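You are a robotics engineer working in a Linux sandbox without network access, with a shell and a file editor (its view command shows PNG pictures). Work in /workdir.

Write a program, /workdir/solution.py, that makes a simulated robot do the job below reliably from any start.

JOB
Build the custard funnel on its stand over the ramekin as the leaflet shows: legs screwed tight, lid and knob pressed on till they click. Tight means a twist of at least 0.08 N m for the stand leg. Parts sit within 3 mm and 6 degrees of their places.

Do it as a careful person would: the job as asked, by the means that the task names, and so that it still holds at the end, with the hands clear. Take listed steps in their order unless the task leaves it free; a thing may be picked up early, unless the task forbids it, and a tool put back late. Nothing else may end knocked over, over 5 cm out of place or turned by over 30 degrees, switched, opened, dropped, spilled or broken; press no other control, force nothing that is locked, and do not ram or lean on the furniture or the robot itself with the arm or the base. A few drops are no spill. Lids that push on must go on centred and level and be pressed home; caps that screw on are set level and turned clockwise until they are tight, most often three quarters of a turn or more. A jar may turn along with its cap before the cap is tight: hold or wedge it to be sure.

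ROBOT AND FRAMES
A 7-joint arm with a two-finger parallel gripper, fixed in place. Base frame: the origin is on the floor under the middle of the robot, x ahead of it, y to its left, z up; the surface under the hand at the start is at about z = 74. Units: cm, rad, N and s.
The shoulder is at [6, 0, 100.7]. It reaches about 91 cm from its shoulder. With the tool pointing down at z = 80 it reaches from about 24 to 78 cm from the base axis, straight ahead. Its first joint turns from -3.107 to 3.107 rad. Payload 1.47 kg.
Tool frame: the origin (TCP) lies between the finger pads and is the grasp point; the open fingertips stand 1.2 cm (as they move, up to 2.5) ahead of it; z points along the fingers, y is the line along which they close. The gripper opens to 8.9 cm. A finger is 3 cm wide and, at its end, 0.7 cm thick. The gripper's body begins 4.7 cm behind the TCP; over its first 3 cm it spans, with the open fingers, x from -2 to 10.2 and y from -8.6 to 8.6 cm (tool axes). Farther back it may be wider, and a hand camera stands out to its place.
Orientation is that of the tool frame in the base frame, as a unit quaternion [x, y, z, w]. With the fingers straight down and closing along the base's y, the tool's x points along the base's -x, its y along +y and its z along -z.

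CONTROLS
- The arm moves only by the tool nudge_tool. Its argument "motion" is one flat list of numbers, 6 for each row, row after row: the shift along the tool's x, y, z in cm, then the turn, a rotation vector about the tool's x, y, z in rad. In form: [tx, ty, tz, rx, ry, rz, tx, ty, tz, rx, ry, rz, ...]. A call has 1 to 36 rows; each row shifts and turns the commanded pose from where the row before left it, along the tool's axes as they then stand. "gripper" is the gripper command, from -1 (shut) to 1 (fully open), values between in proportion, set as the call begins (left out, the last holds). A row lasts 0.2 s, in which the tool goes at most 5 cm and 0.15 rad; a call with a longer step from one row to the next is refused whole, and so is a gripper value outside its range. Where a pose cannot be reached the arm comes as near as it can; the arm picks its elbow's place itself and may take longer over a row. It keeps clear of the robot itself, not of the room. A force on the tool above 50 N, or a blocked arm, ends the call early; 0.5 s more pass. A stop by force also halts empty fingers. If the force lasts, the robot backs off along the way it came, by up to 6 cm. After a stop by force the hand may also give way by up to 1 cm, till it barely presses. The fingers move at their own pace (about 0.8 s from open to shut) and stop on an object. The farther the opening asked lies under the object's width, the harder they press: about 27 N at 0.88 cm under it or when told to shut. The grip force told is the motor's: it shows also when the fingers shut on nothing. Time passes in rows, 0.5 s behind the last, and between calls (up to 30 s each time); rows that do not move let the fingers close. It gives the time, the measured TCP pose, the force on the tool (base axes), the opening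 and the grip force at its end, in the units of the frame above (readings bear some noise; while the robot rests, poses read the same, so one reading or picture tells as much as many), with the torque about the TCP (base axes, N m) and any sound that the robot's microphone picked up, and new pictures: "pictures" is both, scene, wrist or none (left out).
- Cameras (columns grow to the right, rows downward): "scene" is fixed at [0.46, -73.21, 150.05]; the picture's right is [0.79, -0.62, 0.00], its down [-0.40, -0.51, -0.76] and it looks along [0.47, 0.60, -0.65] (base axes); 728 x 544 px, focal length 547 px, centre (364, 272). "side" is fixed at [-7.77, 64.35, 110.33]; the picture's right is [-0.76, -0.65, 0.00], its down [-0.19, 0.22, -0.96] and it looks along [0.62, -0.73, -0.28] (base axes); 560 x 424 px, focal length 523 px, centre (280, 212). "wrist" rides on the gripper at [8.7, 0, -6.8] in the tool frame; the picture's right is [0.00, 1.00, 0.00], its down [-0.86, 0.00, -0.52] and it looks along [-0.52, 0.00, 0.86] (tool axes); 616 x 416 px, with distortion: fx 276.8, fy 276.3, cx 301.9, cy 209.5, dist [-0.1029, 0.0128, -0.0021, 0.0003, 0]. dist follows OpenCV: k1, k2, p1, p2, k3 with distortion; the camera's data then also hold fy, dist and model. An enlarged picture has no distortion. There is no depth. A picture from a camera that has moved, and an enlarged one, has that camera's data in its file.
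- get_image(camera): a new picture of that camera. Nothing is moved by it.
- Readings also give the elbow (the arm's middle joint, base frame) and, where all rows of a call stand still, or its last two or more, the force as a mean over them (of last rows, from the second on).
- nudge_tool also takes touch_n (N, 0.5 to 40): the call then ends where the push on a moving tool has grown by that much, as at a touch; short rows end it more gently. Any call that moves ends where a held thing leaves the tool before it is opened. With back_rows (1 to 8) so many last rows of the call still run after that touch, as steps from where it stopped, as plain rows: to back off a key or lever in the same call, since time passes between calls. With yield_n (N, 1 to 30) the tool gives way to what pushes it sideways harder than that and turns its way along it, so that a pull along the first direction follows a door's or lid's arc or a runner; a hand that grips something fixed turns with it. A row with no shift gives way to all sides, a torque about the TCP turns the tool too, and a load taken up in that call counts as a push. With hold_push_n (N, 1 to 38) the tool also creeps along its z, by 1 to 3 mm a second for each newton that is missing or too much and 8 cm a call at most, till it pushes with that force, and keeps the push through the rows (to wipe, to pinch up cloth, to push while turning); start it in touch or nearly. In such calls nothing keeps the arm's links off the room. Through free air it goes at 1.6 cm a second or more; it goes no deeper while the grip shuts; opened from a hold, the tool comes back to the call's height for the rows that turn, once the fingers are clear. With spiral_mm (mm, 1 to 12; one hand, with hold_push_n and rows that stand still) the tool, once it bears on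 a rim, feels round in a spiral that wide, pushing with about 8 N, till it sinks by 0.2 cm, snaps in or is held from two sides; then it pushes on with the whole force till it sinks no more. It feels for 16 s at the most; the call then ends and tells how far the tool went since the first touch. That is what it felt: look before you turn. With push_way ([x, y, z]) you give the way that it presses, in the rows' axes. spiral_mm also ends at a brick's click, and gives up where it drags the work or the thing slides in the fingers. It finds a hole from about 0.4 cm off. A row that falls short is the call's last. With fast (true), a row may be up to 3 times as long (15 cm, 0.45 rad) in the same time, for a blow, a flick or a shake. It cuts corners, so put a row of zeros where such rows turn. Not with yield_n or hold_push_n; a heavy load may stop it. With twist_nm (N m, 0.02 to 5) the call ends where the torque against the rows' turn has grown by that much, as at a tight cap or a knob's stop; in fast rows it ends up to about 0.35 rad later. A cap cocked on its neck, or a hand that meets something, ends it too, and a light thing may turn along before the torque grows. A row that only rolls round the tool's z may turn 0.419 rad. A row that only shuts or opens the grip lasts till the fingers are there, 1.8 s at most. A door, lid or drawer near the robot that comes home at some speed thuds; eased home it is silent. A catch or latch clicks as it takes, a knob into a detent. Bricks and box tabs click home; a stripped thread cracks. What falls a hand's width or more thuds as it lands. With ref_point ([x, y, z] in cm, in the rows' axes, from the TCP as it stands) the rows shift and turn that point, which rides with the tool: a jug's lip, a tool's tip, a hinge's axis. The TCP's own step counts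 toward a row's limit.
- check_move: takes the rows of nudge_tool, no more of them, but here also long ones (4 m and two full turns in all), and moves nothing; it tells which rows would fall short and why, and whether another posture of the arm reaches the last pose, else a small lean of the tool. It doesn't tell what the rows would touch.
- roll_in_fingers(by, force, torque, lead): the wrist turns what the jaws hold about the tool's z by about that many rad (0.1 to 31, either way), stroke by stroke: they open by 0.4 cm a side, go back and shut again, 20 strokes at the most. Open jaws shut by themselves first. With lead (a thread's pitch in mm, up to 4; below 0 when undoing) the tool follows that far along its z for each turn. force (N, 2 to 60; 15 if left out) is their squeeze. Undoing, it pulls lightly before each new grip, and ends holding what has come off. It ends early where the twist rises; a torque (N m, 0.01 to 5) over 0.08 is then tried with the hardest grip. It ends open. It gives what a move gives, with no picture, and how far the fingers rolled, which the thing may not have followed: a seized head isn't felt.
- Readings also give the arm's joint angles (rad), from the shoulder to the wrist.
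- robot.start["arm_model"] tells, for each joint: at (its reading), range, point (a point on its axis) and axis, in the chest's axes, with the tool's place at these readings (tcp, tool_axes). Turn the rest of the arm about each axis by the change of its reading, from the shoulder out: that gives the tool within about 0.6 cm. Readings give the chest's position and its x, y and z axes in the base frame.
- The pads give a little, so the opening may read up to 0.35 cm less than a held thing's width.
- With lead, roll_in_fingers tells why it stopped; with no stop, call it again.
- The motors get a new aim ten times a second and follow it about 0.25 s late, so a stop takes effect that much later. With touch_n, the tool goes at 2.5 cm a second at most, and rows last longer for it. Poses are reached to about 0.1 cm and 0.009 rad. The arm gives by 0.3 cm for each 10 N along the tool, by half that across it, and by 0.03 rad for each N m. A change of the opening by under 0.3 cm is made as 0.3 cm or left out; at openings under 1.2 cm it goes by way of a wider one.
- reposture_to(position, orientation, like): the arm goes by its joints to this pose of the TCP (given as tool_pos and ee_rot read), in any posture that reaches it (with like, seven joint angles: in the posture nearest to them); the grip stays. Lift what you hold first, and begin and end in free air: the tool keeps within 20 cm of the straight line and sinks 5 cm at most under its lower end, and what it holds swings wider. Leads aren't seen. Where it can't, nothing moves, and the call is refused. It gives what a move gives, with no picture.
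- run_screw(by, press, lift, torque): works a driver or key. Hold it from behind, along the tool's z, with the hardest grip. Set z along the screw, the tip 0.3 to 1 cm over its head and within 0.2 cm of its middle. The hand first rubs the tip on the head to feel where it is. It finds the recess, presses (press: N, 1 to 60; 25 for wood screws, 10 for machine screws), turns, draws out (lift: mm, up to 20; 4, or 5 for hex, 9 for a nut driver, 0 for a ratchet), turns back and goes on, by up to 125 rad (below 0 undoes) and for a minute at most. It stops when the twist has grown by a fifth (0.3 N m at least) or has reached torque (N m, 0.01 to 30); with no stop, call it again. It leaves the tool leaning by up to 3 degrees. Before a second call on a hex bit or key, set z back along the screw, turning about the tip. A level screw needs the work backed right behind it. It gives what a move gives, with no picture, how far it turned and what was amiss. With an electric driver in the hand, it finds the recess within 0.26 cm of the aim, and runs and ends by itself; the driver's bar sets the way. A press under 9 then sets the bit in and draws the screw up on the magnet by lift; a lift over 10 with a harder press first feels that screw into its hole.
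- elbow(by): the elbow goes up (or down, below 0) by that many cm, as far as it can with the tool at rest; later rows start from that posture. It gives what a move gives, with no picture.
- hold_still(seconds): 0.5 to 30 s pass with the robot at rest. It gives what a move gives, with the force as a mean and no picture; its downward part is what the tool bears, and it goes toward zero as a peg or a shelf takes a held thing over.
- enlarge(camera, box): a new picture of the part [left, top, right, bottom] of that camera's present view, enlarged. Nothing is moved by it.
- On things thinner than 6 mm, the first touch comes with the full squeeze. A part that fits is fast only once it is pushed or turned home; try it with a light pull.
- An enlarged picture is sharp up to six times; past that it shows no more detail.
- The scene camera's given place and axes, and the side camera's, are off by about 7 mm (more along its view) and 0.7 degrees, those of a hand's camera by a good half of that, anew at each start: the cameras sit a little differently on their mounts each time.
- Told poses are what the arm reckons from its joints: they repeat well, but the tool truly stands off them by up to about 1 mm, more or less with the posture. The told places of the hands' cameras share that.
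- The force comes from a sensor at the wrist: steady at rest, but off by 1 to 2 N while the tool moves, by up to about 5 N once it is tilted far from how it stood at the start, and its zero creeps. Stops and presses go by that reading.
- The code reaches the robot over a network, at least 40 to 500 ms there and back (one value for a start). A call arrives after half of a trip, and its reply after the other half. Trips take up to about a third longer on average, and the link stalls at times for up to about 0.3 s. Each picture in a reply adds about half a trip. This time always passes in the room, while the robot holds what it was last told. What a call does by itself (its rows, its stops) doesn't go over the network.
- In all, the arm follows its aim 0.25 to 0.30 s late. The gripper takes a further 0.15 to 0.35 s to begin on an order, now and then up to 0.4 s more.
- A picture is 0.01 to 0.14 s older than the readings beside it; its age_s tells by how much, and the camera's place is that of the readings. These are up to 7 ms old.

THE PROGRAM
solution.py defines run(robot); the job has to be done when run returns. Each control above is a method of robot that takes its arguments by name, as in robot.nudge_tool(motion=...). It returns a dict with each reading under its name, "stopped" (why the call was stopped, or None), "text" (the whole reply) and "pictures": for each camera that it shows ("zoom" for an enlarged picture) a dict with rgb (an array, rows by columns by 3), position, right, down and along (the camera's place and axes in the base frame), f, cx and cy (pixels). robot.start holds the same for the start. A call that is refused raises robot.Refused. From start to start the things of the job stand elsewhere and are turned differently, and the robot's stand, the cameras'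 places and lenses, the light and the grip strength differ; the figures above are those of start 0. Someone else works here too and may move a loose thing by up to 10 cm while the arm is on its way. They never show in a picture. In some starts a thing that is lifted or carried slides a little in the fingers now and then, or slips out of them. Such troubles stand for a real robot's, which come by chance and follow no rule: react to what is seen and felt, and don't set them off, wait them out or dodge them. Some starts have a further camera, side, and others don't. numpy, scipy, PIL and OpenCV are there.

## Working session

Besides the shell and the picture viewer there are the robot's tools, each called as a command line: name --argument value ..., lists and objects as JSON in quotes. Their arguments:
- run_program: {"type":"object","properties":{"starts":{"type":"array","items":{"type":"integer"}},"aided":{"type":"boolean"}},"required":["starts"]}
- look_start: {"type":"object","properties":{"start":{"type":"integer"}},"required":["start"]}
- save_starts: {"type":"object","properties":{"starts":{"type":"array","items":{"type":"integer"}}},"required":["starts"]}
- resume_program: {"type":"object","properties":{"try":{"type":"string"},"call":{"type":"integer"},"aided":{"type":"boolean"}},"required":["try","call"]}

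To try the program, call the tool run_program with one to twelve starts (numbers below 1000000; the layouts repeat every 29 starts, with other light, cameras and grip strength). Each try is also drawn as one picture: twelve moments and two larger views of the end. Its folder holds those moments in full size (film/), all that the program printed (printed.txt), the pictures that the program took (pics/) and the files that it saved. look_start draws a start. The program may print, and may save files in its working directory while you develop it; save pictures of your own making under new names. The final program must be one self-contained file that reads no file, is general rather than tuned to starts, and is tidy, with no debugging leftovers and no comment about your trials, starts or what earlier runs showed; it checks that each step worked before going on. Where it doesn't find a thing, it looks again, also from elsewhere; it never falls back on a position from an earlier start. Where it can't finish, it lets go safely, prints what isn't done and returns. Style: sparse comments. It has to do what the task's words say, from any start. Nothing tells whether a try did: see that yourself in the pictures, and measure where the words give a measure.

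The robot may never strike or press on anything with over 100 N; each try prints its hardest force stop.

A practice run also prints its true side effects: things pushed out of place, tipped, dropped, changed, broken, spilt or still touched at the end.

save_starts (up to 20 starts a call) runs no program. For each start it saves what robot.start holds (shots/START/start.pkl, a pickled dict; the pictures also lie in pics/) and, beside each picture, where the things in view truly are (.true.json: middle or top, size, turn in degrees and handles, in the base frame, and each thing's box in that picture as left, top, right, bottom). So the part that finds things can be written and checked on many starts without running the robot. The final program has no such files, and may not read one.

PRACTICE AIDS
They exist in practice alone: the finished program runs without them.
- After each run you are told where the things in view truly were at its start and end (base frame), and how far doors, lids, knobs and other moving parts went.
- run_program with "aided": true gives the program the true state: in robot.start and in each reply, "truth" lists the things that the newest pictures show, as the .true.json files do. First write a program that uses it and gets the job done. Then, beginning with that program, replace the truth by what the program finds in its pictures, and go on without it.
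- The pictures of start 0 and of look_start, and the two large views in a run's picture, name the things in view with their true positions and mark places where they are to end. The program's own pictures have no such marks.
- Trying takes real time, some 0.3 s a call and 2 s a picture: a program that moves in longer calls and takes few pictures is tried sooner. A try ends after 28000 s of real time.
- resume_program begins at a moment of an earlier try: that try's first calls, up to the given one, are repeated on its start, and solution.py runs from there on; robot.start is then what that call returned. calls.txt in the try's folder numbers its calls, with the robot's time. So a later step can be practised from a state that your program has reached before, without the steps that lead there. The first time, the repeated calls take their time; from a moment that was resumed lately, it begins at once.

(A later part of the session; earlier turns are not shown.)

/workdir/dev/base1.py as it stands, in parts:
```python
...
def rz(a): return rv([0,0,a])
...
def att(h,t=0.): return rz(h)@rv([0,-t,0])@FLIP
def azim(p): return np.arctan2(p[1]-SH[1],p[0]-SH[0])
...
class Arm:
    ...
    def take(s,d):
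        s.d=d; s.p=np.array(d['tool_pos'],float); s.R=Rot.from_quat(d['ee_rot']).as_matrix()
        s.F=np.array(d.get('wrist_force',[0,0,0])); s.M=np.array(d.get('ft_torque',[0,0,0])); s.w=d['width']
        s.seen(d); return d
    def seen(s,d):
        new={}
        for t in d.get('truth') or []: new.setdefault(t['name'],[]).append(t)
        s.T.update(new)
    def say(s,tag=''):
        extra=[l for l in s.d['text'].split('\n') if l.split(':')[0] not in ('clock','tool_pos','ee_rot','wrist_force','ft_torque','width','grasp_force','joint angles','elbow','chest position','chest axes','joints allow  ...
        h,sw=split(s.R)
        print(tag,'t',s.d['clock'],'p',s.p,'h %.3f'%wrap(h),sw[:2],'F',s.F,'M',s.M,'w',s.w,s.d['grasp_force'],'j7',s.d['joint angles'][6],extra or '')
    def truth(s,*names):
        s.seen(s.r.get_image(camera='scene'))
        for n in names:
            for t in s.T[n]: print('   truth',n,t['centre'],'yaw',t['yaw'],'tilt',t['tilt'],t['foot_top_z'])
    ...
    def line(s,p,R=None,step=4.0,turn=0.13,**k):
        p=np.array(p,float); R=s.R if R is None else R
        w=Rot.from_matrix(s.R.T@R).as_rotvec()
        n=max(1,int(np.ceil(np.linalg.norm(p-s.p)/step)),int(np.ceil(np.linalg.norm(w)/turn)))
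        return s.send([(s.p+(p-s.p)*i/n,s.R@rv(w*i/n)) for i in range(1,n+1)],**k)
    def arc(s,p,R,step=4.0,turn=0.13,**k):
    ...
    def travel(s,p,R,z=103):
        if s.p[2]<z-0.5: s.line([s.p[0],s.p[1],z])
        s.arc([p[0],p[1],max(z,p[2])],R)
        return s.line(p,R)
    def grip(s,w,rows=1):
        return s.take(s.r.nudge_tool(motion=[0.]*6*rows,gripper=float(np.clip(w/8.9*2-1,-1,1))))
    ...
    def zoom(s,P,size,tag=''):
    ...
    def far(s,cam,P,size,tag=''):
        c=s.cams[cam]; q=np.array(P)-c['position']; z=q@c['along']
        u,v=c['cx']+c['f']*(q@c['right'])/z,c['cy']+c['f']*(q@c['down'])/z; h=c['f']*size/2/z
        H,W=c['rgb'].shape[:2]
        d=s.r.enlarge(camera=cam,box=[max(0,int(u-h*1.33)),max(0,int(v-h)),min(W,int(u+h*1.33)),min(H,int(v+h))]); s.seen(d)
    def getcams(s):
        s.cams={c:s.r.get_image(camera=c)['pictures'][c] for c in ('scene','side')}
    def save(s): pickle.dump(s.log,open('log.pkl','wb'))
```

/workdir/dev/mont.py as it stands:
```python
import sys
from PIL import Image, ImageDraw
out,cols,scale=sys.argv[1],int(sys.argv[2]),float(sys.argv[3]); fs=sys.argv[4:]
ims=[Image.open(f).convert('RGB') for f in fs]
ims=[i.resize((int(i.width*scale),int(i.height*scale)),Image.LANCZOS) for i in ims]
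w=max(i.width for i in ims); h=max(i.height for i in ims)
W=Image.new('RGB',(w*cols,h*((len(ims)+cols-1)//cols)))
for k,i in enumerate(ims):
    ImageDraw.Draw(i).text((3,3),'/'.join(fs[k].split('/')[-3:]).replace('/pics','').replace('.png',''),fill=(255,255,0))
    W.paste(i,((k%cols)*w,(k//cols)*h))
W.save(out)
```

View /workdir/pics/m.png

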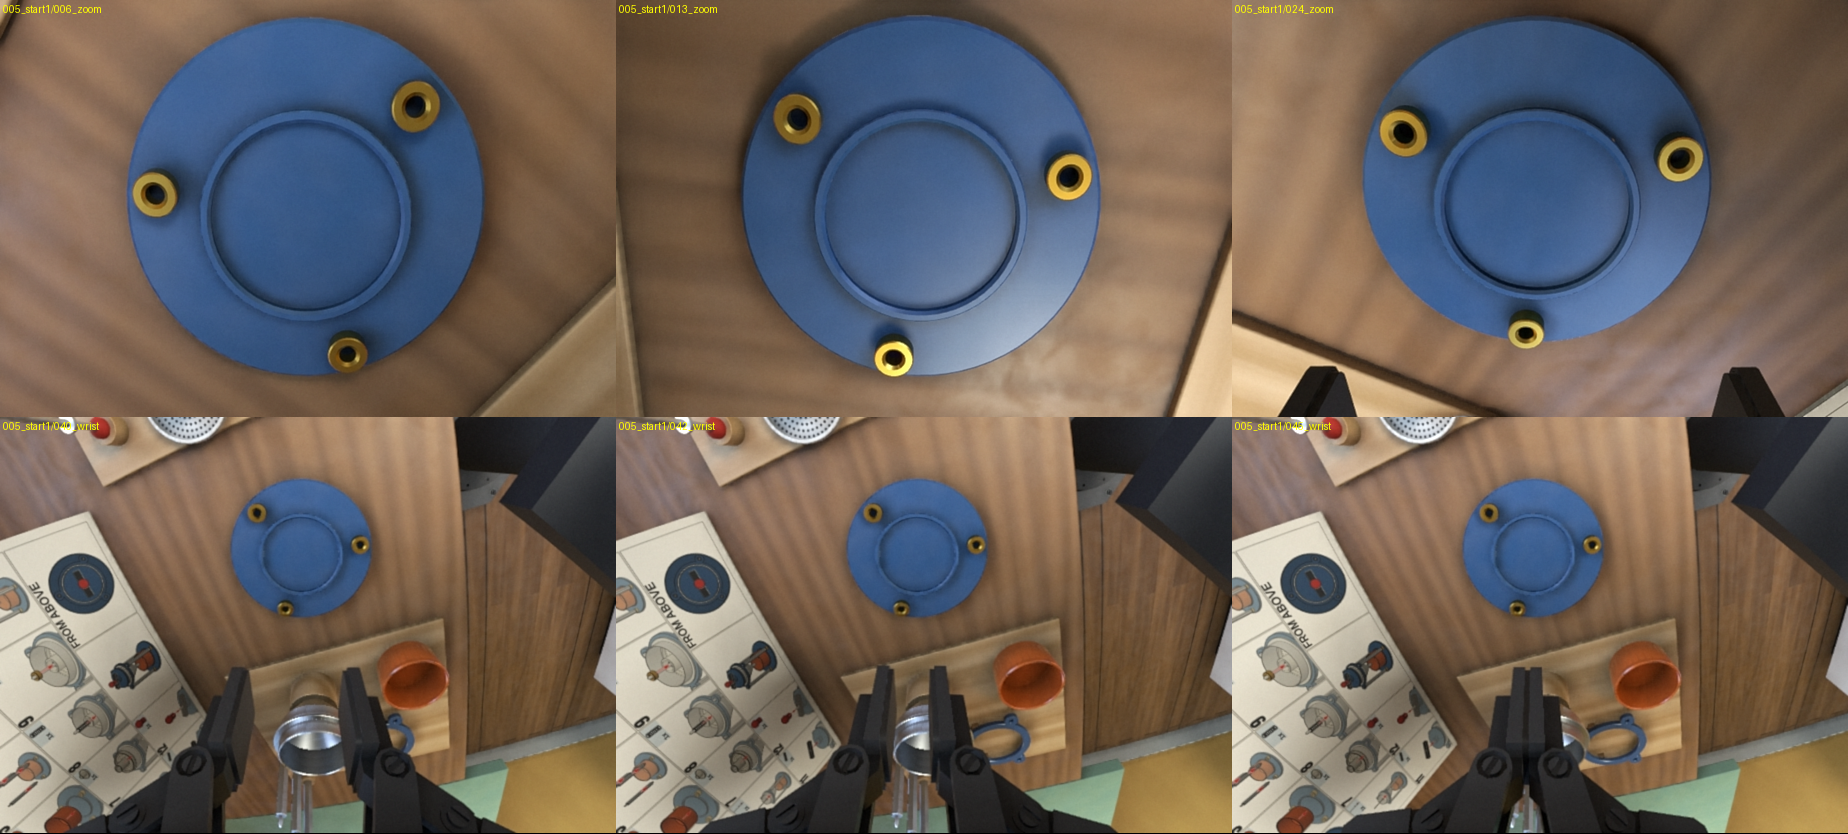

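```bash
cd /workdir; cat > dev/vis0.py <<'E'
import numpy as np, cv2, pickle
from scipy.spatial.transform import Rotation as Rot
from scipy.optimize import least_squares
np.set_printoptions(precision=3,suppress=True,linewidth=200)
def rv(v): return Rot.from_rotvec(v).as_matrix()
class View:
    def __init__(s,pic,fix=np.zeros(6)):
        s.pic=pic; s.rgb=pic['rgb']
        R=np.column_stack([pic['right'],pic['down'],pic['along']]); u,_,vt=np.linalg.svd(R); s.R0=u@vt; s.C0=np.array(pic['position'],float)
        s.f=np.array([pic['f'],pic.get('fy',pic['f'])]); s.c=np.array([pic['cx'],pic['cy']])-0.5
        s.dist=np.array(pic['dist'],float) if 'dist' in pic else None
        s.setfix(fix)
    def setfix(s,fix):
        s.C=s.C0+s.R0@fix[:3]; s.R=s.R0@rv(fix[3:]); return s
    def project(s,P):
        q=(np.asarray(P,float)-s.C)@s.R; x=q[...,:2]/q[...,2:]
        if s.dist is not None:
            k1,k2,p1,p2,k3=s.dist; r=(x*x).sum(-1); a,b=x[...,0],x[...,1]
            x=x*(1+k1*r+k2*r*r)[...,None]+np.stack([2*p1*a*b+p2*(r+2*a*a),p1*(r+2*b*b)+2*p2*a*b],-1)
        return x*s.f+s.c
    def ray(s,uv):
        x=(np.asarray(uv,float)-s.c)/s.f
        if s.dist is not None: x=cv2.undistortPoints(x.reshape(-1,1,2),np.eye(3),s.dist).reshape(x.shape)
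        return np.concatenate([x,np.ones(x.shape[:-1]+(1,))],-1)@s.R.T
    def at(s,uv,z):
        d=s.ray(uv); return s.C+d*((z-s.C[2])/d[...,2:])
    def plane(s,O,ex,ey,w,h,res):
        a,b=np.meshgrid(np.arange(-w,w+1e-6,res),np.arange(-h,h+1e-6,res))
        uv=s.project(np.array(O)+a[...,None]*ex+b[...,None]*ey).astype(np.float32)
        return cv2.remap(s.rgb,uv[...,0],uv[...,1],cv2.INTER_CUBIC)
E
cat > dev/cal0.py <<'E'
import sys; sys.path.insert(0,'dev')
from vis0 import *
from PIL import Image
def bush(v):
    a=v.rgb.astype(float); r,g,b=a[...,0],a[...,1],a[...,2]
    m=((g-b)/(r+g+b+20)>0.19)&(g>0.6*r)&(r>50)
    n,l,st,c=cv2.connectedComponentsWithStats(cv2.morphologyEx(m.astype(np.uint8),cv2.MORPH_CLOSE,np.ones((5,5))))
    out=[]
    for i in np.argsort(-st[:,4])[1:6]:
        if st[i,4]<200 or st[i,2]>90 or st[i,3]>90: continue
        out.append(v.at(st[i,:2]+st[i,2:4]/2-0.5,76.2))
    return out
def refine(v,P):
    im=cv2.GaussianBlur(v.rgb.astype(np.float32),(0,0),0.8)
    th=np.linspace(0,2*np.pi,72,endpoint=False); U=np.stack([np.cos(th),np.sin(th),0*th],1); rr=np.arange(0.3,1.1,0.02)
    def prof(c):
        uv=v.project(c+rr[:,None,None]*U).astype(np.float32); I=cv2.remap(im,uv[...,0],uv[...,1],cv2.INTER_LINEAR)
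        return np.linalg.norm(np.diff(I,axis=0),axis=2).mean(1)
    c=P.copy()
    for st in (0.04,0.02,0.01,0.004):
        g=[(np.sum(prof(c+[i*st,j*st,0])**3),i,j) for i in range(-3,4) for j in range(-3,4)]
        _,i,j=max(g); c=c+[i*st,j*st,0]
    return c,prof(c)
for s in (0,1,5):
    L=[l for l in pickle.load(open(f'runs/005_start{s}/log.pkl','rb')) if l['tag']=='foot']
    t=[t for t in L[0]['truth'] if t['name']=='stand foot'][0]
    V=[View(l['pic']) for l in L]; obs=[]; PR=[]
    for v in V:
        for P in bush(v):
            d=P[:2]-t['centre'][:2]
            if abs(np.linalg.norm(d)-6.7)>1: continue
            k=int(round((np.degrees(np.arctan2(d[1],d[0]))-t['yaw']-90)/120))
            c,pr=refine(v,P); PR.append(pr); obs.append((v,k,v.project(c)))
    def res(x):
        o=[]
        for v,k,uv in obs:
            v.setfix(x[:6]); a=x[8]+k*2*np.pi/3
            o+=list(v.at(uv,76.2)[:2]-x[6:8]-x[9]*np.array([np.cos(a),np.sin(a)]))
        return np.r_[o,x[:3]*0.01,x[3:6]*0.5]
    r=least_squares(res,np.r_[np.zeros(6),t['centre'][:2],np.radians(t['yaw']+90),6.7],loss='soft_l1',f_scale=0.03)
    print(s,len(obs),r.x[:3],np.degrees(r.x[3:6]),r.x[6:8],np.degrees(r.x[8])-90,r.x[9],t['centre'],t['yaw'],'rms',np.std(r.fun[:-6]))
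    print(np.round(r.fun[:-6]*10,1))
    print(np.round(np.mean(PR,0),0).astype(int))
    pickle.dump(r.x,open(f'dev/fix{s}.pkl','wb'))
E
python3 dev/cal0.py
```

```text
0 22 [-0.16   0.483 -0.106] [-0.102 -0.543  0.591] [ 47.73  -10.409] -81.70078986001059 6.640260742304646 [47.8, -10.4, 75.1] -81.0 rms 0.020320741855800146
[ 0.1  0.2  0.1  0.2 -0.2  0.1  0.2  0.2  0.2  0.1  0.4 -0.4  0.3 -0.2  0.  -0.  -0.  -0.2 -0.3  0.1  0.   0.  -0.2 -0.3  0.1 -0.1 -0.   0.2 -0.1 -0.2 -0.   0.   0.1  0.2  0.2  0.  -0.7 -0.1 -0.2
  0.1 -0.2 -0.1 -0.1  0. ]
[ 3  4  6 10 13 15 14 11  8  7  8 12 15 17 14  9  5  3  2  2  1  1  2  2  2  3  5  9 14 17 17 16 14 11  8  6  4  3  2]
1 22 [ 0.166 -0.287 -0.393] [-0.051  0.168 -0.195] [37.35  38.586] 9.841800091797666 6.584220285073207 [37.4, 38.5, 75.1] 10.0 rms 0.02232938615874089
[-0.   0.3 -0.1  0.4 -0.   0.   0.   0.1  0.3 -0.1  0.  -0.   0.   0.1  0.  -0.3 -0.4 -0.3 -0.3  0.2 -0.2 -0.1 -0.4  0.6  0.1  0.2 -0.1  0.   0.  -0.1  0.3 -0.1  0.3  0.1  0.  -0.2 -0.3 -0.2 -0.1
  0.   0.4 -0.1  0.2 -0.3]
[ 5  8 11 14 17 18 16 13 11 10 12 14 15 15 12  8  5  3  2  2  2  2  2  2  3  4  7 10 14 17 19 19 17 14 11  8  6  4  3]
5 21 [ 0.555 -0.004 -0.009] [ 0.046 -1.747  2.047] [39.163 -4.211] -110.44848862775704 6.616370917016273 [39.3, -4.2, 75.1] -108.0 rms 0.012673702783128413
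[ 0.1  0.1  0.1  0.1 -0.2 -0.1 -0.  -0.1  0.1 -0.1  0.  -0.1  0.1  0.1  0.1  0.1 -0.4 -0.1  0.   0.  -0.  -0.   0.2  0.2  0.1 -0.1  0.1 -0.2 -0.1 -0.1 -0.  -0.1  0.1  0.1  0.1  0.1 -0.2  0.1 -0.2
  0.1 -0.2  0. ]
[ 3  5  8 13 18 21 20 16 11  8  7  7  8  8  7  6  4  3  2  2  2  2  2  2  3  3  4  6  9 11 14 17 17 15 12  8  6  4  3]
```

```bash
cd /workdir; cat dev/base1.py > solution.py; cat >> solution.py <<'E'
def u(a): return np.array([np.cos(a),np.sin(a),0])
def run(robot):
    a=Arm(robot); a.getcams()
    T=a.T
    F=np.array(T['stand foot'][0]['centre']); fy=np.radians(T['stand foot'][0]['yaw']+90)
    F[:2]=[47.75,-10.41]
    a.grip(2.5)
    for h in (-2.2,-0.7):
        a.arc([42,27,102],att(h)); a.far('side',a.p+[0,0,8],30)
    # ramekin
    C=np.array(T['orange ramekin'][0]['centre']); 
    h=-np.pi/2; g=C+4.1*u(np.pi); g[2]=78.6
    a.grip(3.0)
    a.travel(g+[0,0,6],att(h),98); a.line(g,step=2); a.say('at ramekin')
    a.grip(0); a.say('shut'); a.far('side',a.p,16)
    a.line(a.p+[0,0,5],step=1.5); a.grip(0,3); a.say('lift'); a.truth('orange ramekin')
    a.zoom(a.p+[4,0,-1],12)
    g=F+4.1*u(np.pi); g[2]=84
    a.travel(g,att(h),88); a.truth('orange ramekin')
    a.line([g[0],g[1],80]); a.line([g[0],g[1],77.5],step=0.3,touch_n=5); a.say('down'); a.far('scene',F,16)
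    a.grip(3); a.say('open'); a.truth('orange ramekin','stand foot')
    # leg
    L=T['stand leg'][2]; C=np.array(L['centre']); h=np.radians(L['yaw']+90)
    a.travel([C[0],C[1],95],att(h),100); a.line([C[0],C[1],87.2],step=2); a.say('at leg')
    a.grip(0); a.say('shut'); a.far('side',a.p,14)
    a.line(a.p+[0,0,5],step=1); a.say('lift'); a.line(a.p+[0,0,12]); a.grip(0,3); a.say('up'); a.truth('stand leg')
    a.zoom(a.p+[0,0,-6],14)
    B=F+6.6*u(fy)
    a.travel([B[0],B[1],89.5],att(h),104); a.say('over'); a.zoom([B[0],B[1],77],4.5); a.far('scene',[B[0],B[1],77],8)
    a.line([B[0],B[1],87],step=0.2,touch_n=4); a.say('touch');  a.far('scene',[B[0],B[1],77],8)
    a.truth('stand leg','stand foot')
    a.save()
E
```

```text
(no output)
```

run_program --starts '[0]' --aided true

```text
start 0: the program ran to its end; ended at 55 s after 45 calls; force stops 0; side effects: funnel leg is still touched; picture: runs/006_start0/film.png
truly, at the start (base frame, cm): stand foot middle [47.8, -10.4, 75.1], turned -81.0 degrees; orange ramekin middle [36.6, 9.4, 77.3], turned 161.0 degrees; stand ring middle [42.3, 26.3, 76.3], turned -87.0 degrees; steel funnel middle [49.6, 11.3, 80.8], turned -87.0 degrees; plunger middle [56.8, -27.5, 82.4], turned -90.0 degrees; strainer disc middle [30.6, -27.1, 76.6], turned 51.0 degrees; coil spring middle [51.9, -48.8, 76.5], turned 110.0 degrees; spring collar middle [56.8, -40.5, 76.1], turned -90.0 degrees; finger bar middle [48.3, -38.5, 76.2], turned -90.0 degrees; stand leg middle [56.1, 31.9, 82.7], turned -87.0 degrees; stand leg middle [56.4, 25.9, 82.7], turned -87.0 degrees; stand leg middle [56.7, 19.9, 82.7], turned -87.0 degrees; funnel lid middle [44.3, -53.8, 76.1], turned 7.0 degrees; plunger knob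 middle [41.1, -35.0, 76.4], turned -78.0 degrees; funnel stand board middle [45.2, 19.9, 76.7], turned -87.0 degrees
truly, at the end (base frame, cm): stand foot middle [47.8, -10.4, 75.1], turned -81.0 degrees; orange ramekin middle [47.8, -10.5, 77.6], turned 160.0 degrees; stand ring middle [42.3, 26.3, 76.3], turned -87.0 degrees; steel funnel middle [49.6, 11.3, 80.8], turned -87.0 degrees; plunger middle [56.8, -27.5, 82.4], turned -90.0 degrees; strainer disc middle [30.6, -27.1, 76.6], turned 51.0 degrees; coil spring middle [51.9, -48.8, 76.5], turned 110.0 degrees; spring collar middle [56.8, -40.5, 76.1], turned -90.0 degrees; finger bar middle [48.3, -38.5, 76.2], turned -90.0 degrees; stand leg middle [56.1, 31.9, 82.7], turned -87.0 degrees; stand leg middle [56.4, 25.9, 82.7], turned -87.0 degrees; stand leg middle [54.3, -9.4, 83.6], turned -87.0 degrees; funnel lid middle [44.3, -53.8, 76.1], turned 7.0 degrees; plunger knob middle [41.1, -35.0, 76.4], turned -78.0 degrees; funnel leaflet middle [76.5, -15.4, 87.3], turned -97.0 degrees; funnel stand board middle [45.2, 19.9, 76.7], turned -87.0 degrees
 -0.   ] F [0.  0.2 0. ] M [-0.03  0.    0.  ] w 2.99 0.1 j7 1.885 
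shut t 21.9 p [32.55  9.4  78.76] h -1.568 [0.016 0.001] F [-0.6 -0.8  4. ] M [-0.02 -0.36 -0.07] w 0.54 26.0 j7 1.894 ['mean force: [-0.56, -0.49, 2.41]']
lift t 24.7 p [32.58  9.41 83.51] h -1.564 [0.001 0.001] F [ 0.2  0.2 -1.5] M [-0.03  0.08 -0.01] w 0.54 26.9 j7 1.876 ['mean force: [0.25, 0.08, -1.53]']
   truth orange ramekin [36.5, 9.4, 82.1] yaw 161.0 tilt 3 [79.4, 84.7]
   truth orange ramekin [47.6, -10.5, 82.5] yaw 160.0 tilt 3 [79.8, 85.2]
down t 32.5 p [ 43.69 -10.35  79.25] h -1.574 [ 0.001 -0.001] F [ 0.6 -0.5 -0.8] M [ 0.02 -0.06 -0.03] w 0.54 26.4 j7 1.274 ["stopped in row 5: the force on the tool changed by as much as was asked; the commanded pose now lies on the row's line, as far along as the tool got"]
open t 34.7 p [ 43.59 -10.44  79.23] h -1.574 [ 0.001 -0.001] F [ 0.   0.1 -0.2] M [-0.01  0.   -0.01] w 2.99 0.1 j7 1.271 ['mean force: [-0.07, -0.02, -0.11]']
   truth orange ramekin [47.8, -10.5, 77.6] yaw 160.0 tilt 0 [75.2, 80.0]
   truth stand foot [47.8, -10.4, 75.1] yaw -81.0 tilt 0 [74.0, 76.2]
at leg t 42.4 p [56.6  19.94 87.2 ] h 0.050 [0. 0.] F [-0.1  0.1 -0.1] M [-0.02 -0.02 -0.01] w 2.99 0.0 j7 0.339 
shut t 43.6 p [56.57 19.92 87.15] h 0.050 [0. 0.] F [ 0.1 -0.2 -0.1] M [0.02 0.   0.  ] w 1.39 26.7 j7 0.339 ['mean force: [0.06, -0.17, -0.1]']
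lift t 45.3 p [56.61 19.89 92.15] h 0.048 [0.    0.002] F [-0.1  0.  -0.7] M [ 0.01 -0.03 -0.01] w 1.39 27.2 j7 0.335 
up t 48.0 p [ 56.57  19.85 104.14] h 0.050 [0. 0.] F [-0.2  0.2 -0.7] M [-0.02 -0.03 -0.02] w 1.39 27.2 j7 0.332 ['mean force: [-0.17, 0.1, -0.73]']
   truth stand leg [56.1, 31.9, 82.7] yaw -87.0 tilt 0 [75.0, 90.4]
   truth stand leg [56.4, 25.9, 82.7] yaw -87.0 tilt 0 [75.0, 90.4]
   truth stand leg [56.7, 19.9, 99.7] yaw -87.0 tilt 0 [92.0, 107.4]
over t 51.9 p [54.28 -9.4  89.46] h 0.050 [0. 0.] F [-0.2  0.2 -0.8] M [-0.03 -0.02  0.01] w 1.39 27.2 j7 -0.267 
touch t 54.5 p [54.28 -9.38 88.3 ] h 0.048 [0.    0.002] F [-0.5 -0.1  0. ] M [ 0.   -0.01  0.  ] w 1.39 26.8 j7 -0.269 ["stopped in row 9: the force on the tool changed by as much as was asked; the commanded pose now lies on the row's line, as far along as the tool got"]
   truth stand leg [56.1, 31.9, 82.7] yaw -87.0 tilt 0 [75.0, 90.4]
   truth stand leg [56.4, 25.9, 82.7] yaw -87.0 tilt 0 [75.0, 90.4]
   truth stand leg [54.3, -9.4, 83.6] yaw -87.0 tilt 0 [75.9, 91.3]
   truth stand foot [47.8, -10.4, 75.1] yaw -81.0 tilt 0 [74.0, 76.2]
```

```bash
cd /workdir; head -12 runs/006_start0/printed.txt;  python3 dev/mont.py pics/m.png 4 0.8 $(ls runs/006_start0/pics/*_zoom.png); tail -3 runs/006_start0/calls.txt
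```

```text
at ramekin t 20.7 p [32.43  9.38 78.56] h -1.565 [ 0.003 -0.   ] F [0.  0.2 0. ] M [-0.03  0.    0.  ] w 2.99 0.1 j7 1.885 
shut t 21.9 p [32.55  9.4  78.76] h -1.568 [0.016 0.001] F [-0.6 -0.8  4. ] M [-0.02 -0.36 -0.07] w 0.54 26.0 j7 1.894 ['mean force: [-0.56, -0.49, 2.41]']
lift t 24.7 p [32.58  9.41 83.51] h -1.564 [0.001 0.001] F [ 0.2  0.2 -1.5] M [-0.03  0.08 -0.01] w 0.54 26.9 j7 1.876 ['mean force: [0.25, 0.08, -1.53]']
   truth orange ramekin [36.5, 9.4, 82.1] yaw 161.0 tilt 3 [79.4, 84.7]
   truth orange ramekin [47.6, -10.5, 82.5] yaw 160.0 tilt 3 [79.8, 85.2]
down t 32.5 p [ 43.69 -10.35  79.25] h -1.574 [ 0.001 -0.001] F [ 0.6 -0.5 -0.8] M [ 0.02 -0.06 -0.03] w 0.54 26.4 j7 1.274 ["stopped in row 5: the force on the tool changed by as much as was asked; the commanded pose now lies on the row's line, as far along as the tool got"]
open t 34.7 p [ 43.59 -10.44  79.23] h -1.574 [ 0.001 -0.001] F [ 0.   0.1 -0.2] M [-0.01  0.   -0.01] w 2.99 0.1 j7 1.271 ['mean force: [-0.07, -0.02, -0.11]']
   truth orange ramekin [47.8, -10.5, 77.6] yaw 160.0 tilt 0 [75.2, 80.0]
   truth stand foot [47.8, -10.4, 75.1] yaw -81.0 tilt 0 [74.0, 76.2]
at leg t 42.4 p [56.6  19.94 87.2 ] h 0.050 [0. 0.] F [-0.1  0.1 -0.1] M [-0.02 -0.02 -0.01] w 2.99 0.0 j7 0.339 
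shut t 43.6 p [56.57 19.92 87.15] h 0.050 [0. 0.] F [ 0.1 -0.2 -0.1] M [0.02 0.   0.  ] w 1.39 26.7 j7 0.339 ['mean force: [0.06, -0.17, -0.1]']
lift t 45.3 p [56.61 19.89 92.15] h 0.048 [0.    0.002] F [-0.1  0.  -0.7] M [ 0.01 -0.03 -0.01] w 1.39 27.2 j7 0.335 
43 54.5 s nudge_tool
44 54.5 s enlarge
45 54.7 s get_image
```

View /workdir/pics/m.png

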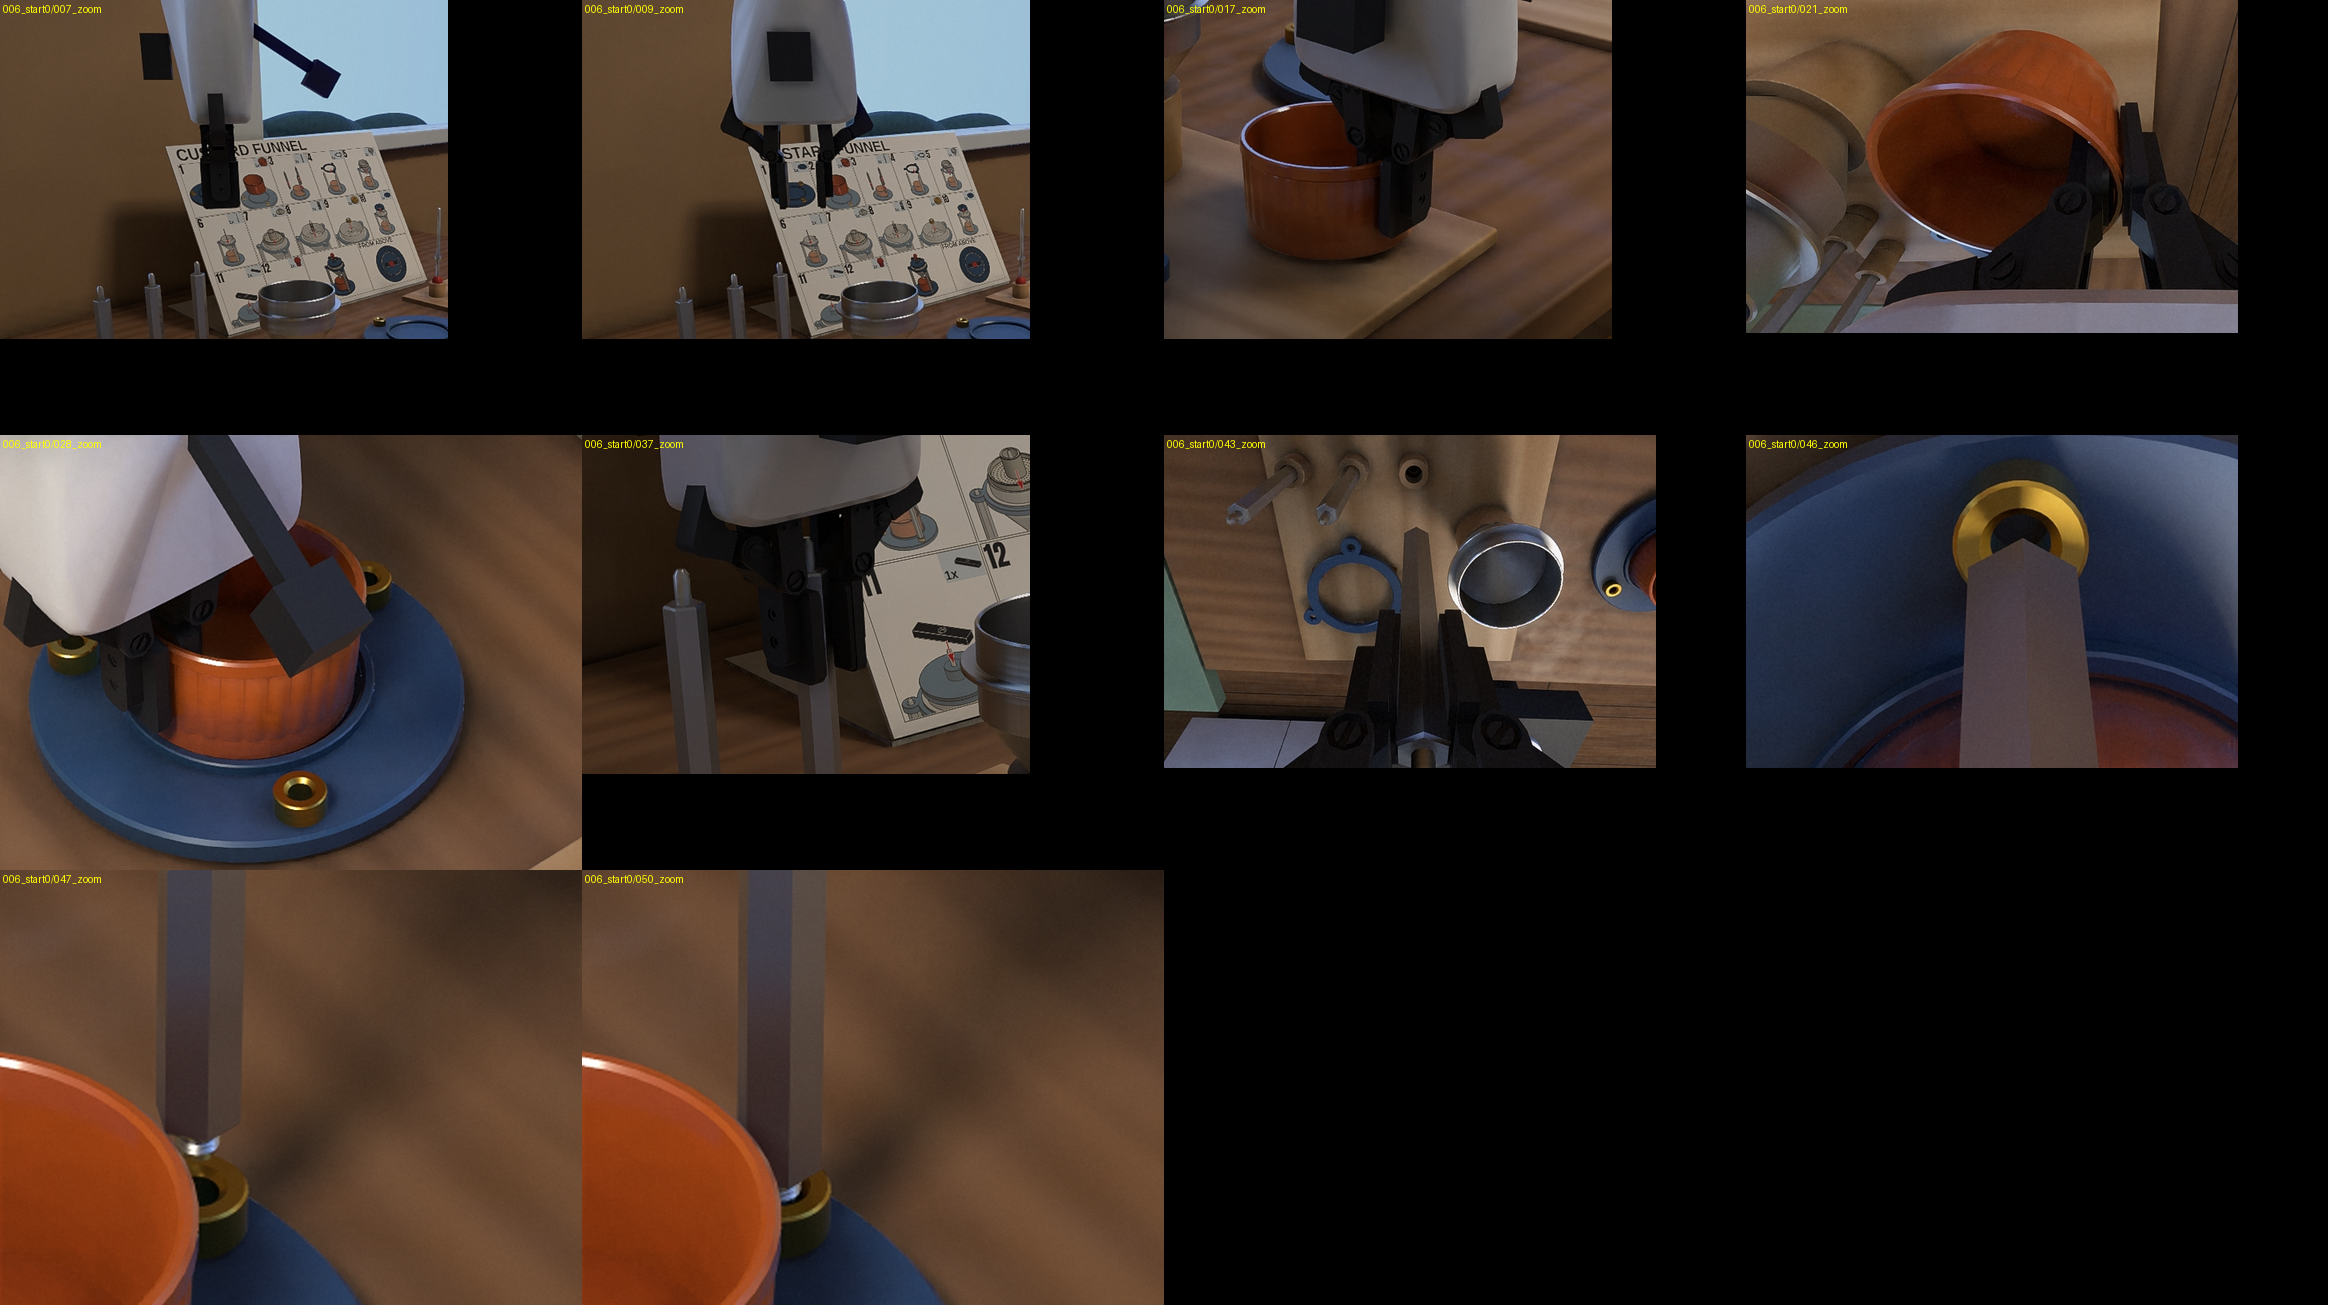

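```bash
cd /workdir; cat dev/base1.py > solution.py; cat >> solution.py <<'E'
def run(robot):
    a=Arm(robot); a.getcams()
    def tr():
        a.seen(robot.get_image(camera='scene')); print('   ',[(t['centre'],t['yaw'],t['tilt']) for t in a.T['stand leg']+a.T['stand foot'] if t['centre'][1]<0])
    a.take(robot.nudge_tool(motion=[0]*6*3,hold_push_n=4)); a.say('push')
    a.take(robot.nudge_tool(motion=[0,0,0,0,0,-0.4]*6,hold_push_n=4)); a.say('back'); tr()
    a.take(robot.nudge_tool(motion=[0,0,0,0,0,0.4]*12,hold_push_n=4,twist_nm=0.12)); a.say('turn'); tr()
    for i in range(3):
        a.take(robot.roll_in_fingers(by=20,force=20,torque=0.14,lead=1.25)); a.say('roll'); tr()
        if 'tight' in a.d['text'] or 'twist' in a.d['text']: break
    a.far('scene',[54.3,-9.4,77],8)
E
```

```text
(no output)
```

resume_program --try "006_start0" --call 43 --aided true

```text
start 0: the program ran to its end; ended at 156 s after 12 calls; force stops 0; side effects: none; picture: runs/007_start0/film.png
truly, at the start (base frame, cm): stand foot middle [47.8, -10.4, 75.1], turned -81.0 degrees; orange ramekin middle [36.6, 9.4, 77.3], turned 161.0 degrees; stand ring middle [42.3, 26.3, 76.3], turned -87.0 degrees; steel funnel middle [49.6, 11.3, 80.8], turned -87.0 degrees; plunger middle [56.8, -27.5, 82.4], turned -90.0 degrees; strainer disc middle [30.6, -27.1, 76.6], turned 51.0 degrees; coil spring middle [51.9, -48.8, 76.5], turned 110.0 degrees; spring collar middle [56.8, -40.5, 76.1], turned -90.0 degrees; finger bar middle [48.3, -38.5, 76.2], turned -90.0 degrees; stand leg middle [56.1, 31.9, 82.7], turned -87.0 degrees; stand leg middle [56.4, 25.9, 82.7], turned -87.0 degrees; stand leg middle [56.7, 19.9, 82.7], turned -87.0 degrees; funnel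 lid middle [44.3, -53.8, 76.1], turned 7.0 degrees; plunger knob middle [41.1, -35.0, 76.4], turned -78.0 degrees; funnel stand board middle [45.2, 19.9, 76.7], turned -87.0 degrees
truly, at the end (base frame, cm): stand foot middle [47.8, -10.4, 75.1], turned -80.0 degrees; orange ramekin middle [47.8, -10.4, 77.6], turned 160.0 degrees; stand ring middle [42.3, 26.3, 76.3], turned -87.0 degrees; steel funnel middle [49.6, 11.3, 80.8], turned -87.0 degrees; plunger middle [56.8, -27.5, 82.4], turned -90.0 degrees; strainer disc middle [30.6, -27.1, 76.6], turned 51.0 degrees; coil spring middle [51.9, -48.8, 76.5], turned 110.0 degrees; spring collar middle [56.8, -40.5, 76.1], turned -90.0 degrees; finger bar middle [48.3, -38.5, 76.2], turned -90.0 degrees; stand leg middle [56.1, 31.9, 82.7], turned -87.0 degrees; stand leg middle [56.4, 25.9, 82.7], turned -87.0 degrees; stand leg middle [54.4, -9.3, 83.1], turned -87.0 degrees; funnel lid middle [44.3, -53.8, 76.1], turned 7.0 degrees; plunger knob middle [41.1, -35.0, 76.4], turned -78.0 degrees; funnel leaflet middle [76.5, -15.4, 87.3], turned -97.0 degrees; funnel stand board middle [45.2, 19.9, 76.7], turned -87.0 degrees
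push t 55.9 p [54.28 -9.38 88.32] h 0.048 [0.    0.004] F [-5.6  0.4  4.8] M [0.   0.04 0.  ] w 1.39 27.0 j7 -0.269 ['mean force: [-4.59, 0.26, 3.79]']
back t 58.0 p [54.36 -9.41 88.16] h 2.450 [ 0.001 -0.002] F [ 0.4 -0.5  2.1] M [-0.01 -0.05 -0.21] w 1.53 26.8 j7 -2.639 
    [([54.3, -9.4, 83.6], -84.0, 0), ([47.8, -10.4, 75.1], -81.0, 0)]
turn t 61.5 p [54.37 -9.32 88.06] h -2.345 [ 0.002 -0.001] F [-0.1 -0.7  3. ] M [-0.01 -0.06  0.02] w 1.53 27.1 j7 2.094 
    [([54.3, -9.4, 83.5], 1.0, 0), ([47.8, -10.4, 75.1], -81.0, 0)]
roll t 121.7 p [54.3  -9.34 87.73] h -3.046 [ 0.004 -0.   ] F [-0.2  0.1 -0.5] M [-0.01 -0.04  0.  ] w 2.41 0.1 j7 2.794 ['mean force: [-0.26, 0.24, -0.5]', 'fingers rolled: 16.406', 'strokes: 6']
    [([54.3, -9.3, 83.2], 155.0, 0), ([47.8, -10.4, 75.1], -81.0, 0)]
roll t 155.7 p [54.34 -9.28 87.68] h 0.034 [-0.004 -0.004] F [-0.6  0.  -0.4] M [-0.01 -0.09 -0.01] w 2.21 0.1 j7 -0.237 ['mean force: [-0.59, -0.19, -0.29]', 'fingers rolled: 4.067', 'strokes: 4', 'stopped: the twist at the wrist rose to the torque asked for']
    [([54.4, -9.3, 83.1], -87.0, 0), ([47.8, -10.4, 75.1], -80.0, 0)]
```

```bash
cd /workdir; cat > dev/aid1.py <<'E'
import sys,builtins
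_f=open('out.txt','w')
def print(*a,**k): builtins.print(*a,file=_f,flush=True,**k)
def u(a): return np.array([np.cos(a),np.sin(a),0])
def roll(a,by,dz=0,**k):
    n=int(np.ceil(abs(by)/0.4)); return a.take(a.r.nudge_tool(motion=[0,0,dz/n,0,0,by/n]*n,**k))
def screw(a):
    for i in range(7):
        by=2.65-a.d['joint angles'][6]
        roll(a,by,hold_push_n=4,twist_nm=0.1); a.say('turn')
        if a.d['stopped']: break
        a.grip(2.6); roll(a,-5*np.pi/3); a.grip(0); a.say('regrip')
    a.grip(0,3); a.say('rest')
    a.take(a.r.nudge_tool(motion=[0,0,0,0,0,0.02]*20,hold_push_n=8,twist_nm=0.13)); a.say('tight')
    a.grip(0,3); a.say('rest')
    a.grip(2.6)
E
cat dev/base1.py dev/aid1.py > solution.py; cat >> solution.py <<'E'
def run(robot):
    a=Arm(robot); a.getcams(); a.truth(); T=a.T
    F=np.array([47.78,-10.38,74]); fy=np.radians(9.5)
    legs=[t for t in T['stand leg'] if t['centre'][1]>0]
    for k,L in zip((1,2),legs):
        C=np.array(L['centre']); h=np.radians(L['yaw']+90)
        a.grip(3)
        a.travel([C[0],C[1],95],att(h),97); a.line([C[0],C[1],88.5],step=2)
        a.grip(0); a.line(a.p+[0,0,5],step=1)
        B=F+6.6*u(fy+k*2*np.pi/3)
        a.travel([B[0],B[1],90.8],att(azim(B)+2.5),106); a.say('over')
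        a.line([B[0],B[1],88],step=0.2,touch_n=4); a.say('touch')
        screw(a); a.truth('stand leg','stand foot')
    # ring
    G=T['stand ring'][0]; C=np.array(G['centre']); gy=np.radians(G['yaw']+90)
    d=gy+np.pi/2+0.0
    a.grip(3.2)
    g=C+5.15*u(d+np.pi/3*0); g[2]=77.9
    a.travel(g+[0,0,5],att(d+np.pi/2-np.pi),100); a.line(g,step=1.5,touch_n=6); a.say('at ring'); a.grip(0); a.say('shut')
    a.line(a.p+[0,0,5],step=1); a.grip(0,3); a.say('lift'); a.truth('stand ring'); a.zoom(a.p+[0,-4,-2],12)
    fy=np.radians(T['stand foot'][0]['yaw']+90)
    off=a.R.T@(np.array(T['stand ring'][0]['centre'])-a.p); R=rz(fy-gy)@a.R
    p=np.array([F[0],F[1],92.5])-R@off
    a.travel(p,R,98); a.say('over'); a.far('scene',[F[0],F[1],91],14)
    a.line(p-[0,0,4],step=0.3,touch_n=4); a.say('touch'); a.truth('stand ring'); a.grip(3); a.truth('stand ring')
    # funnel
    C=np.array(T['steel funnel'][0]['centre']); g=C+4.28*u(np.pi); g[2]=87.1
    a.travel(g+[0,0,5],att(-np.pi/2),100); a.line(g,step=1.5,touch_n=6); a.say('at funnel'); a.grip(0); a.say('shut')
    a.line(a.p+[0,0,7],step=1); a.grip(0,3); a.say('lift'); a.truth('steel funnel'); a.far('side',a.p-[-4,0,6],18)
    off=a.R.T@(np.array(T['steel funnel'][0]['centre'])-a.p); R=a.R
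    p=np.array([F[0],F[1],89.5])-R@off
    a.travel(p,R,104); a.say('over'); a.far('scene',[F[0],F[1],91],18)
    a.line(p-[0,0,4],step=0.3,touch_n=4); a.say('touch'); a.truth('steel funnel'); a.grip(3); a.truth('steel funnel')
    # plunger
    C=np.array(T['plunger'][0]['centre']); h=azim(C)+1.5
    a.travel([C[0],C[1],95],att(h),100); a.line([C[0],C[1],89.9],step=2); a.grip(0); a.say('shut')
    a.line(a.p+[0,0,6],step=1);  a.grip(0,3); a.say('lift'); a.truth('plunger'); a.zoom(a.p-[0,0,8],14); a.far('scene',a.p-[0,0,12],8)
    a.travel([F[0],F[1],101],att(h),110); a.zoom(a.p-[0,0,8],14)
    a.line([F[0],F[1],95],step=0.3,touch_n=3); a.say('touch'); a.truth('plunger'); a.grip(1.5); a.truth('plunger'); a.grip(4); a.truth('plunger')
    a.line(a.p+[0,0,8]); a.truth('plunger'); a.zoom([F[0],F[1],93],12); a.far('scene',[F[0],F[1],88],26)
    a.save()
E
```

```text
(no output)
```

resume_program --try "007_start0" --call 54 --aided true

```text
start 0: the program ran to its end; ended at 372 s after 128 calls; force stops 0; side effects: none; picture: runs/008_start0/film.png
truly, at the start (base frame, cm): stand foot middle [47.8, -10.4, 75.1], turned -81.0 degrees; orange ramekin middle [36.6, 9.4, 77.3], turned 161.0 degrees; stand ring middle [42.3, 26.3, 76.3], turned -87.0 degrees; steel funnel middle [49.6, 11.3, 80.8], turned -87.0 degrees; plunger middle [56.8, -27.5, 82.4], turned -90.0 degrees; strainer disc middle [30.6, -27.1, 76.6], turned 51.0 degrees; coil spring middle [51.9, -48.8, 76.5], turned 110.0 degrees; spring collar middle [56.8, -40.5, 76.1], turned -90.0 degrees; finger bar middle [48.3, -38.5, 76.2], turned -90.0 degrees; stand leg middle [56.1, 31.9, 82.7], turned -87.0 degrees; stand leg middle [56.4, 25.9, 82.7], turned -87.0 degrees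; stand leg middle [56.7, 19.9, 82.7], turned -87.0 degrees; funnel lid middle [44.3, -53.8, 76.1], turned 7.0 degrees; plunger knob middle [41.1, -35.0, 76.4], turned -78.0 degrees; funnel stand board middle [45.2, 19.9, 76.7], turned -87.0 degrees
truly, at the end (base frame, cm): stand foot middle [47.8, -10.4, 75.1], turned -81.0 degrees; orange ramekin middle [47.7, -10.4, 77.6], turned 161.0 degrees; stand ring middle [50.0, -9.7, 84.0], turned -56.0 degrees; steel funnel middle [49.0, -10.5, 81.7], turned -89.0 degrees; plunger middle [47.8, -10.5, 83.6], turned -87.0 degrees; strainer disc middle [30.6, -27.1, 76.6], turned 51.0 degrees; coil spring middle [51.9, -48.8, 76.5], turned 110.0 degrees; spring collar middle [56.8, -40.5, 76.1], turned -90.0 degrees; finger bar middle [48.3, -38.5, 76.2], turned -90.0 degrees; stand leg middle [43.6, -5.3, 83.1], turned 49.0 degrees; stand leg middle [45.5, -16.6, 83.1], turned 37.0 degrees; stand leg middle [54.3, -9.3, 83.1], turned -87.0 degrees; funnel lid middle [44.3, -53.8, 76.1], turned 7.0 degrees; plunger knob middle [41.1, -35.0, 76.4], turned -78.0 degrees; funnel leaflet middle [76.5, -15.4, 87.3], turned -97.0 degrees; funnel valve board middle [45.3, -38.5, 75.6], turned -90.0 degrees
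```

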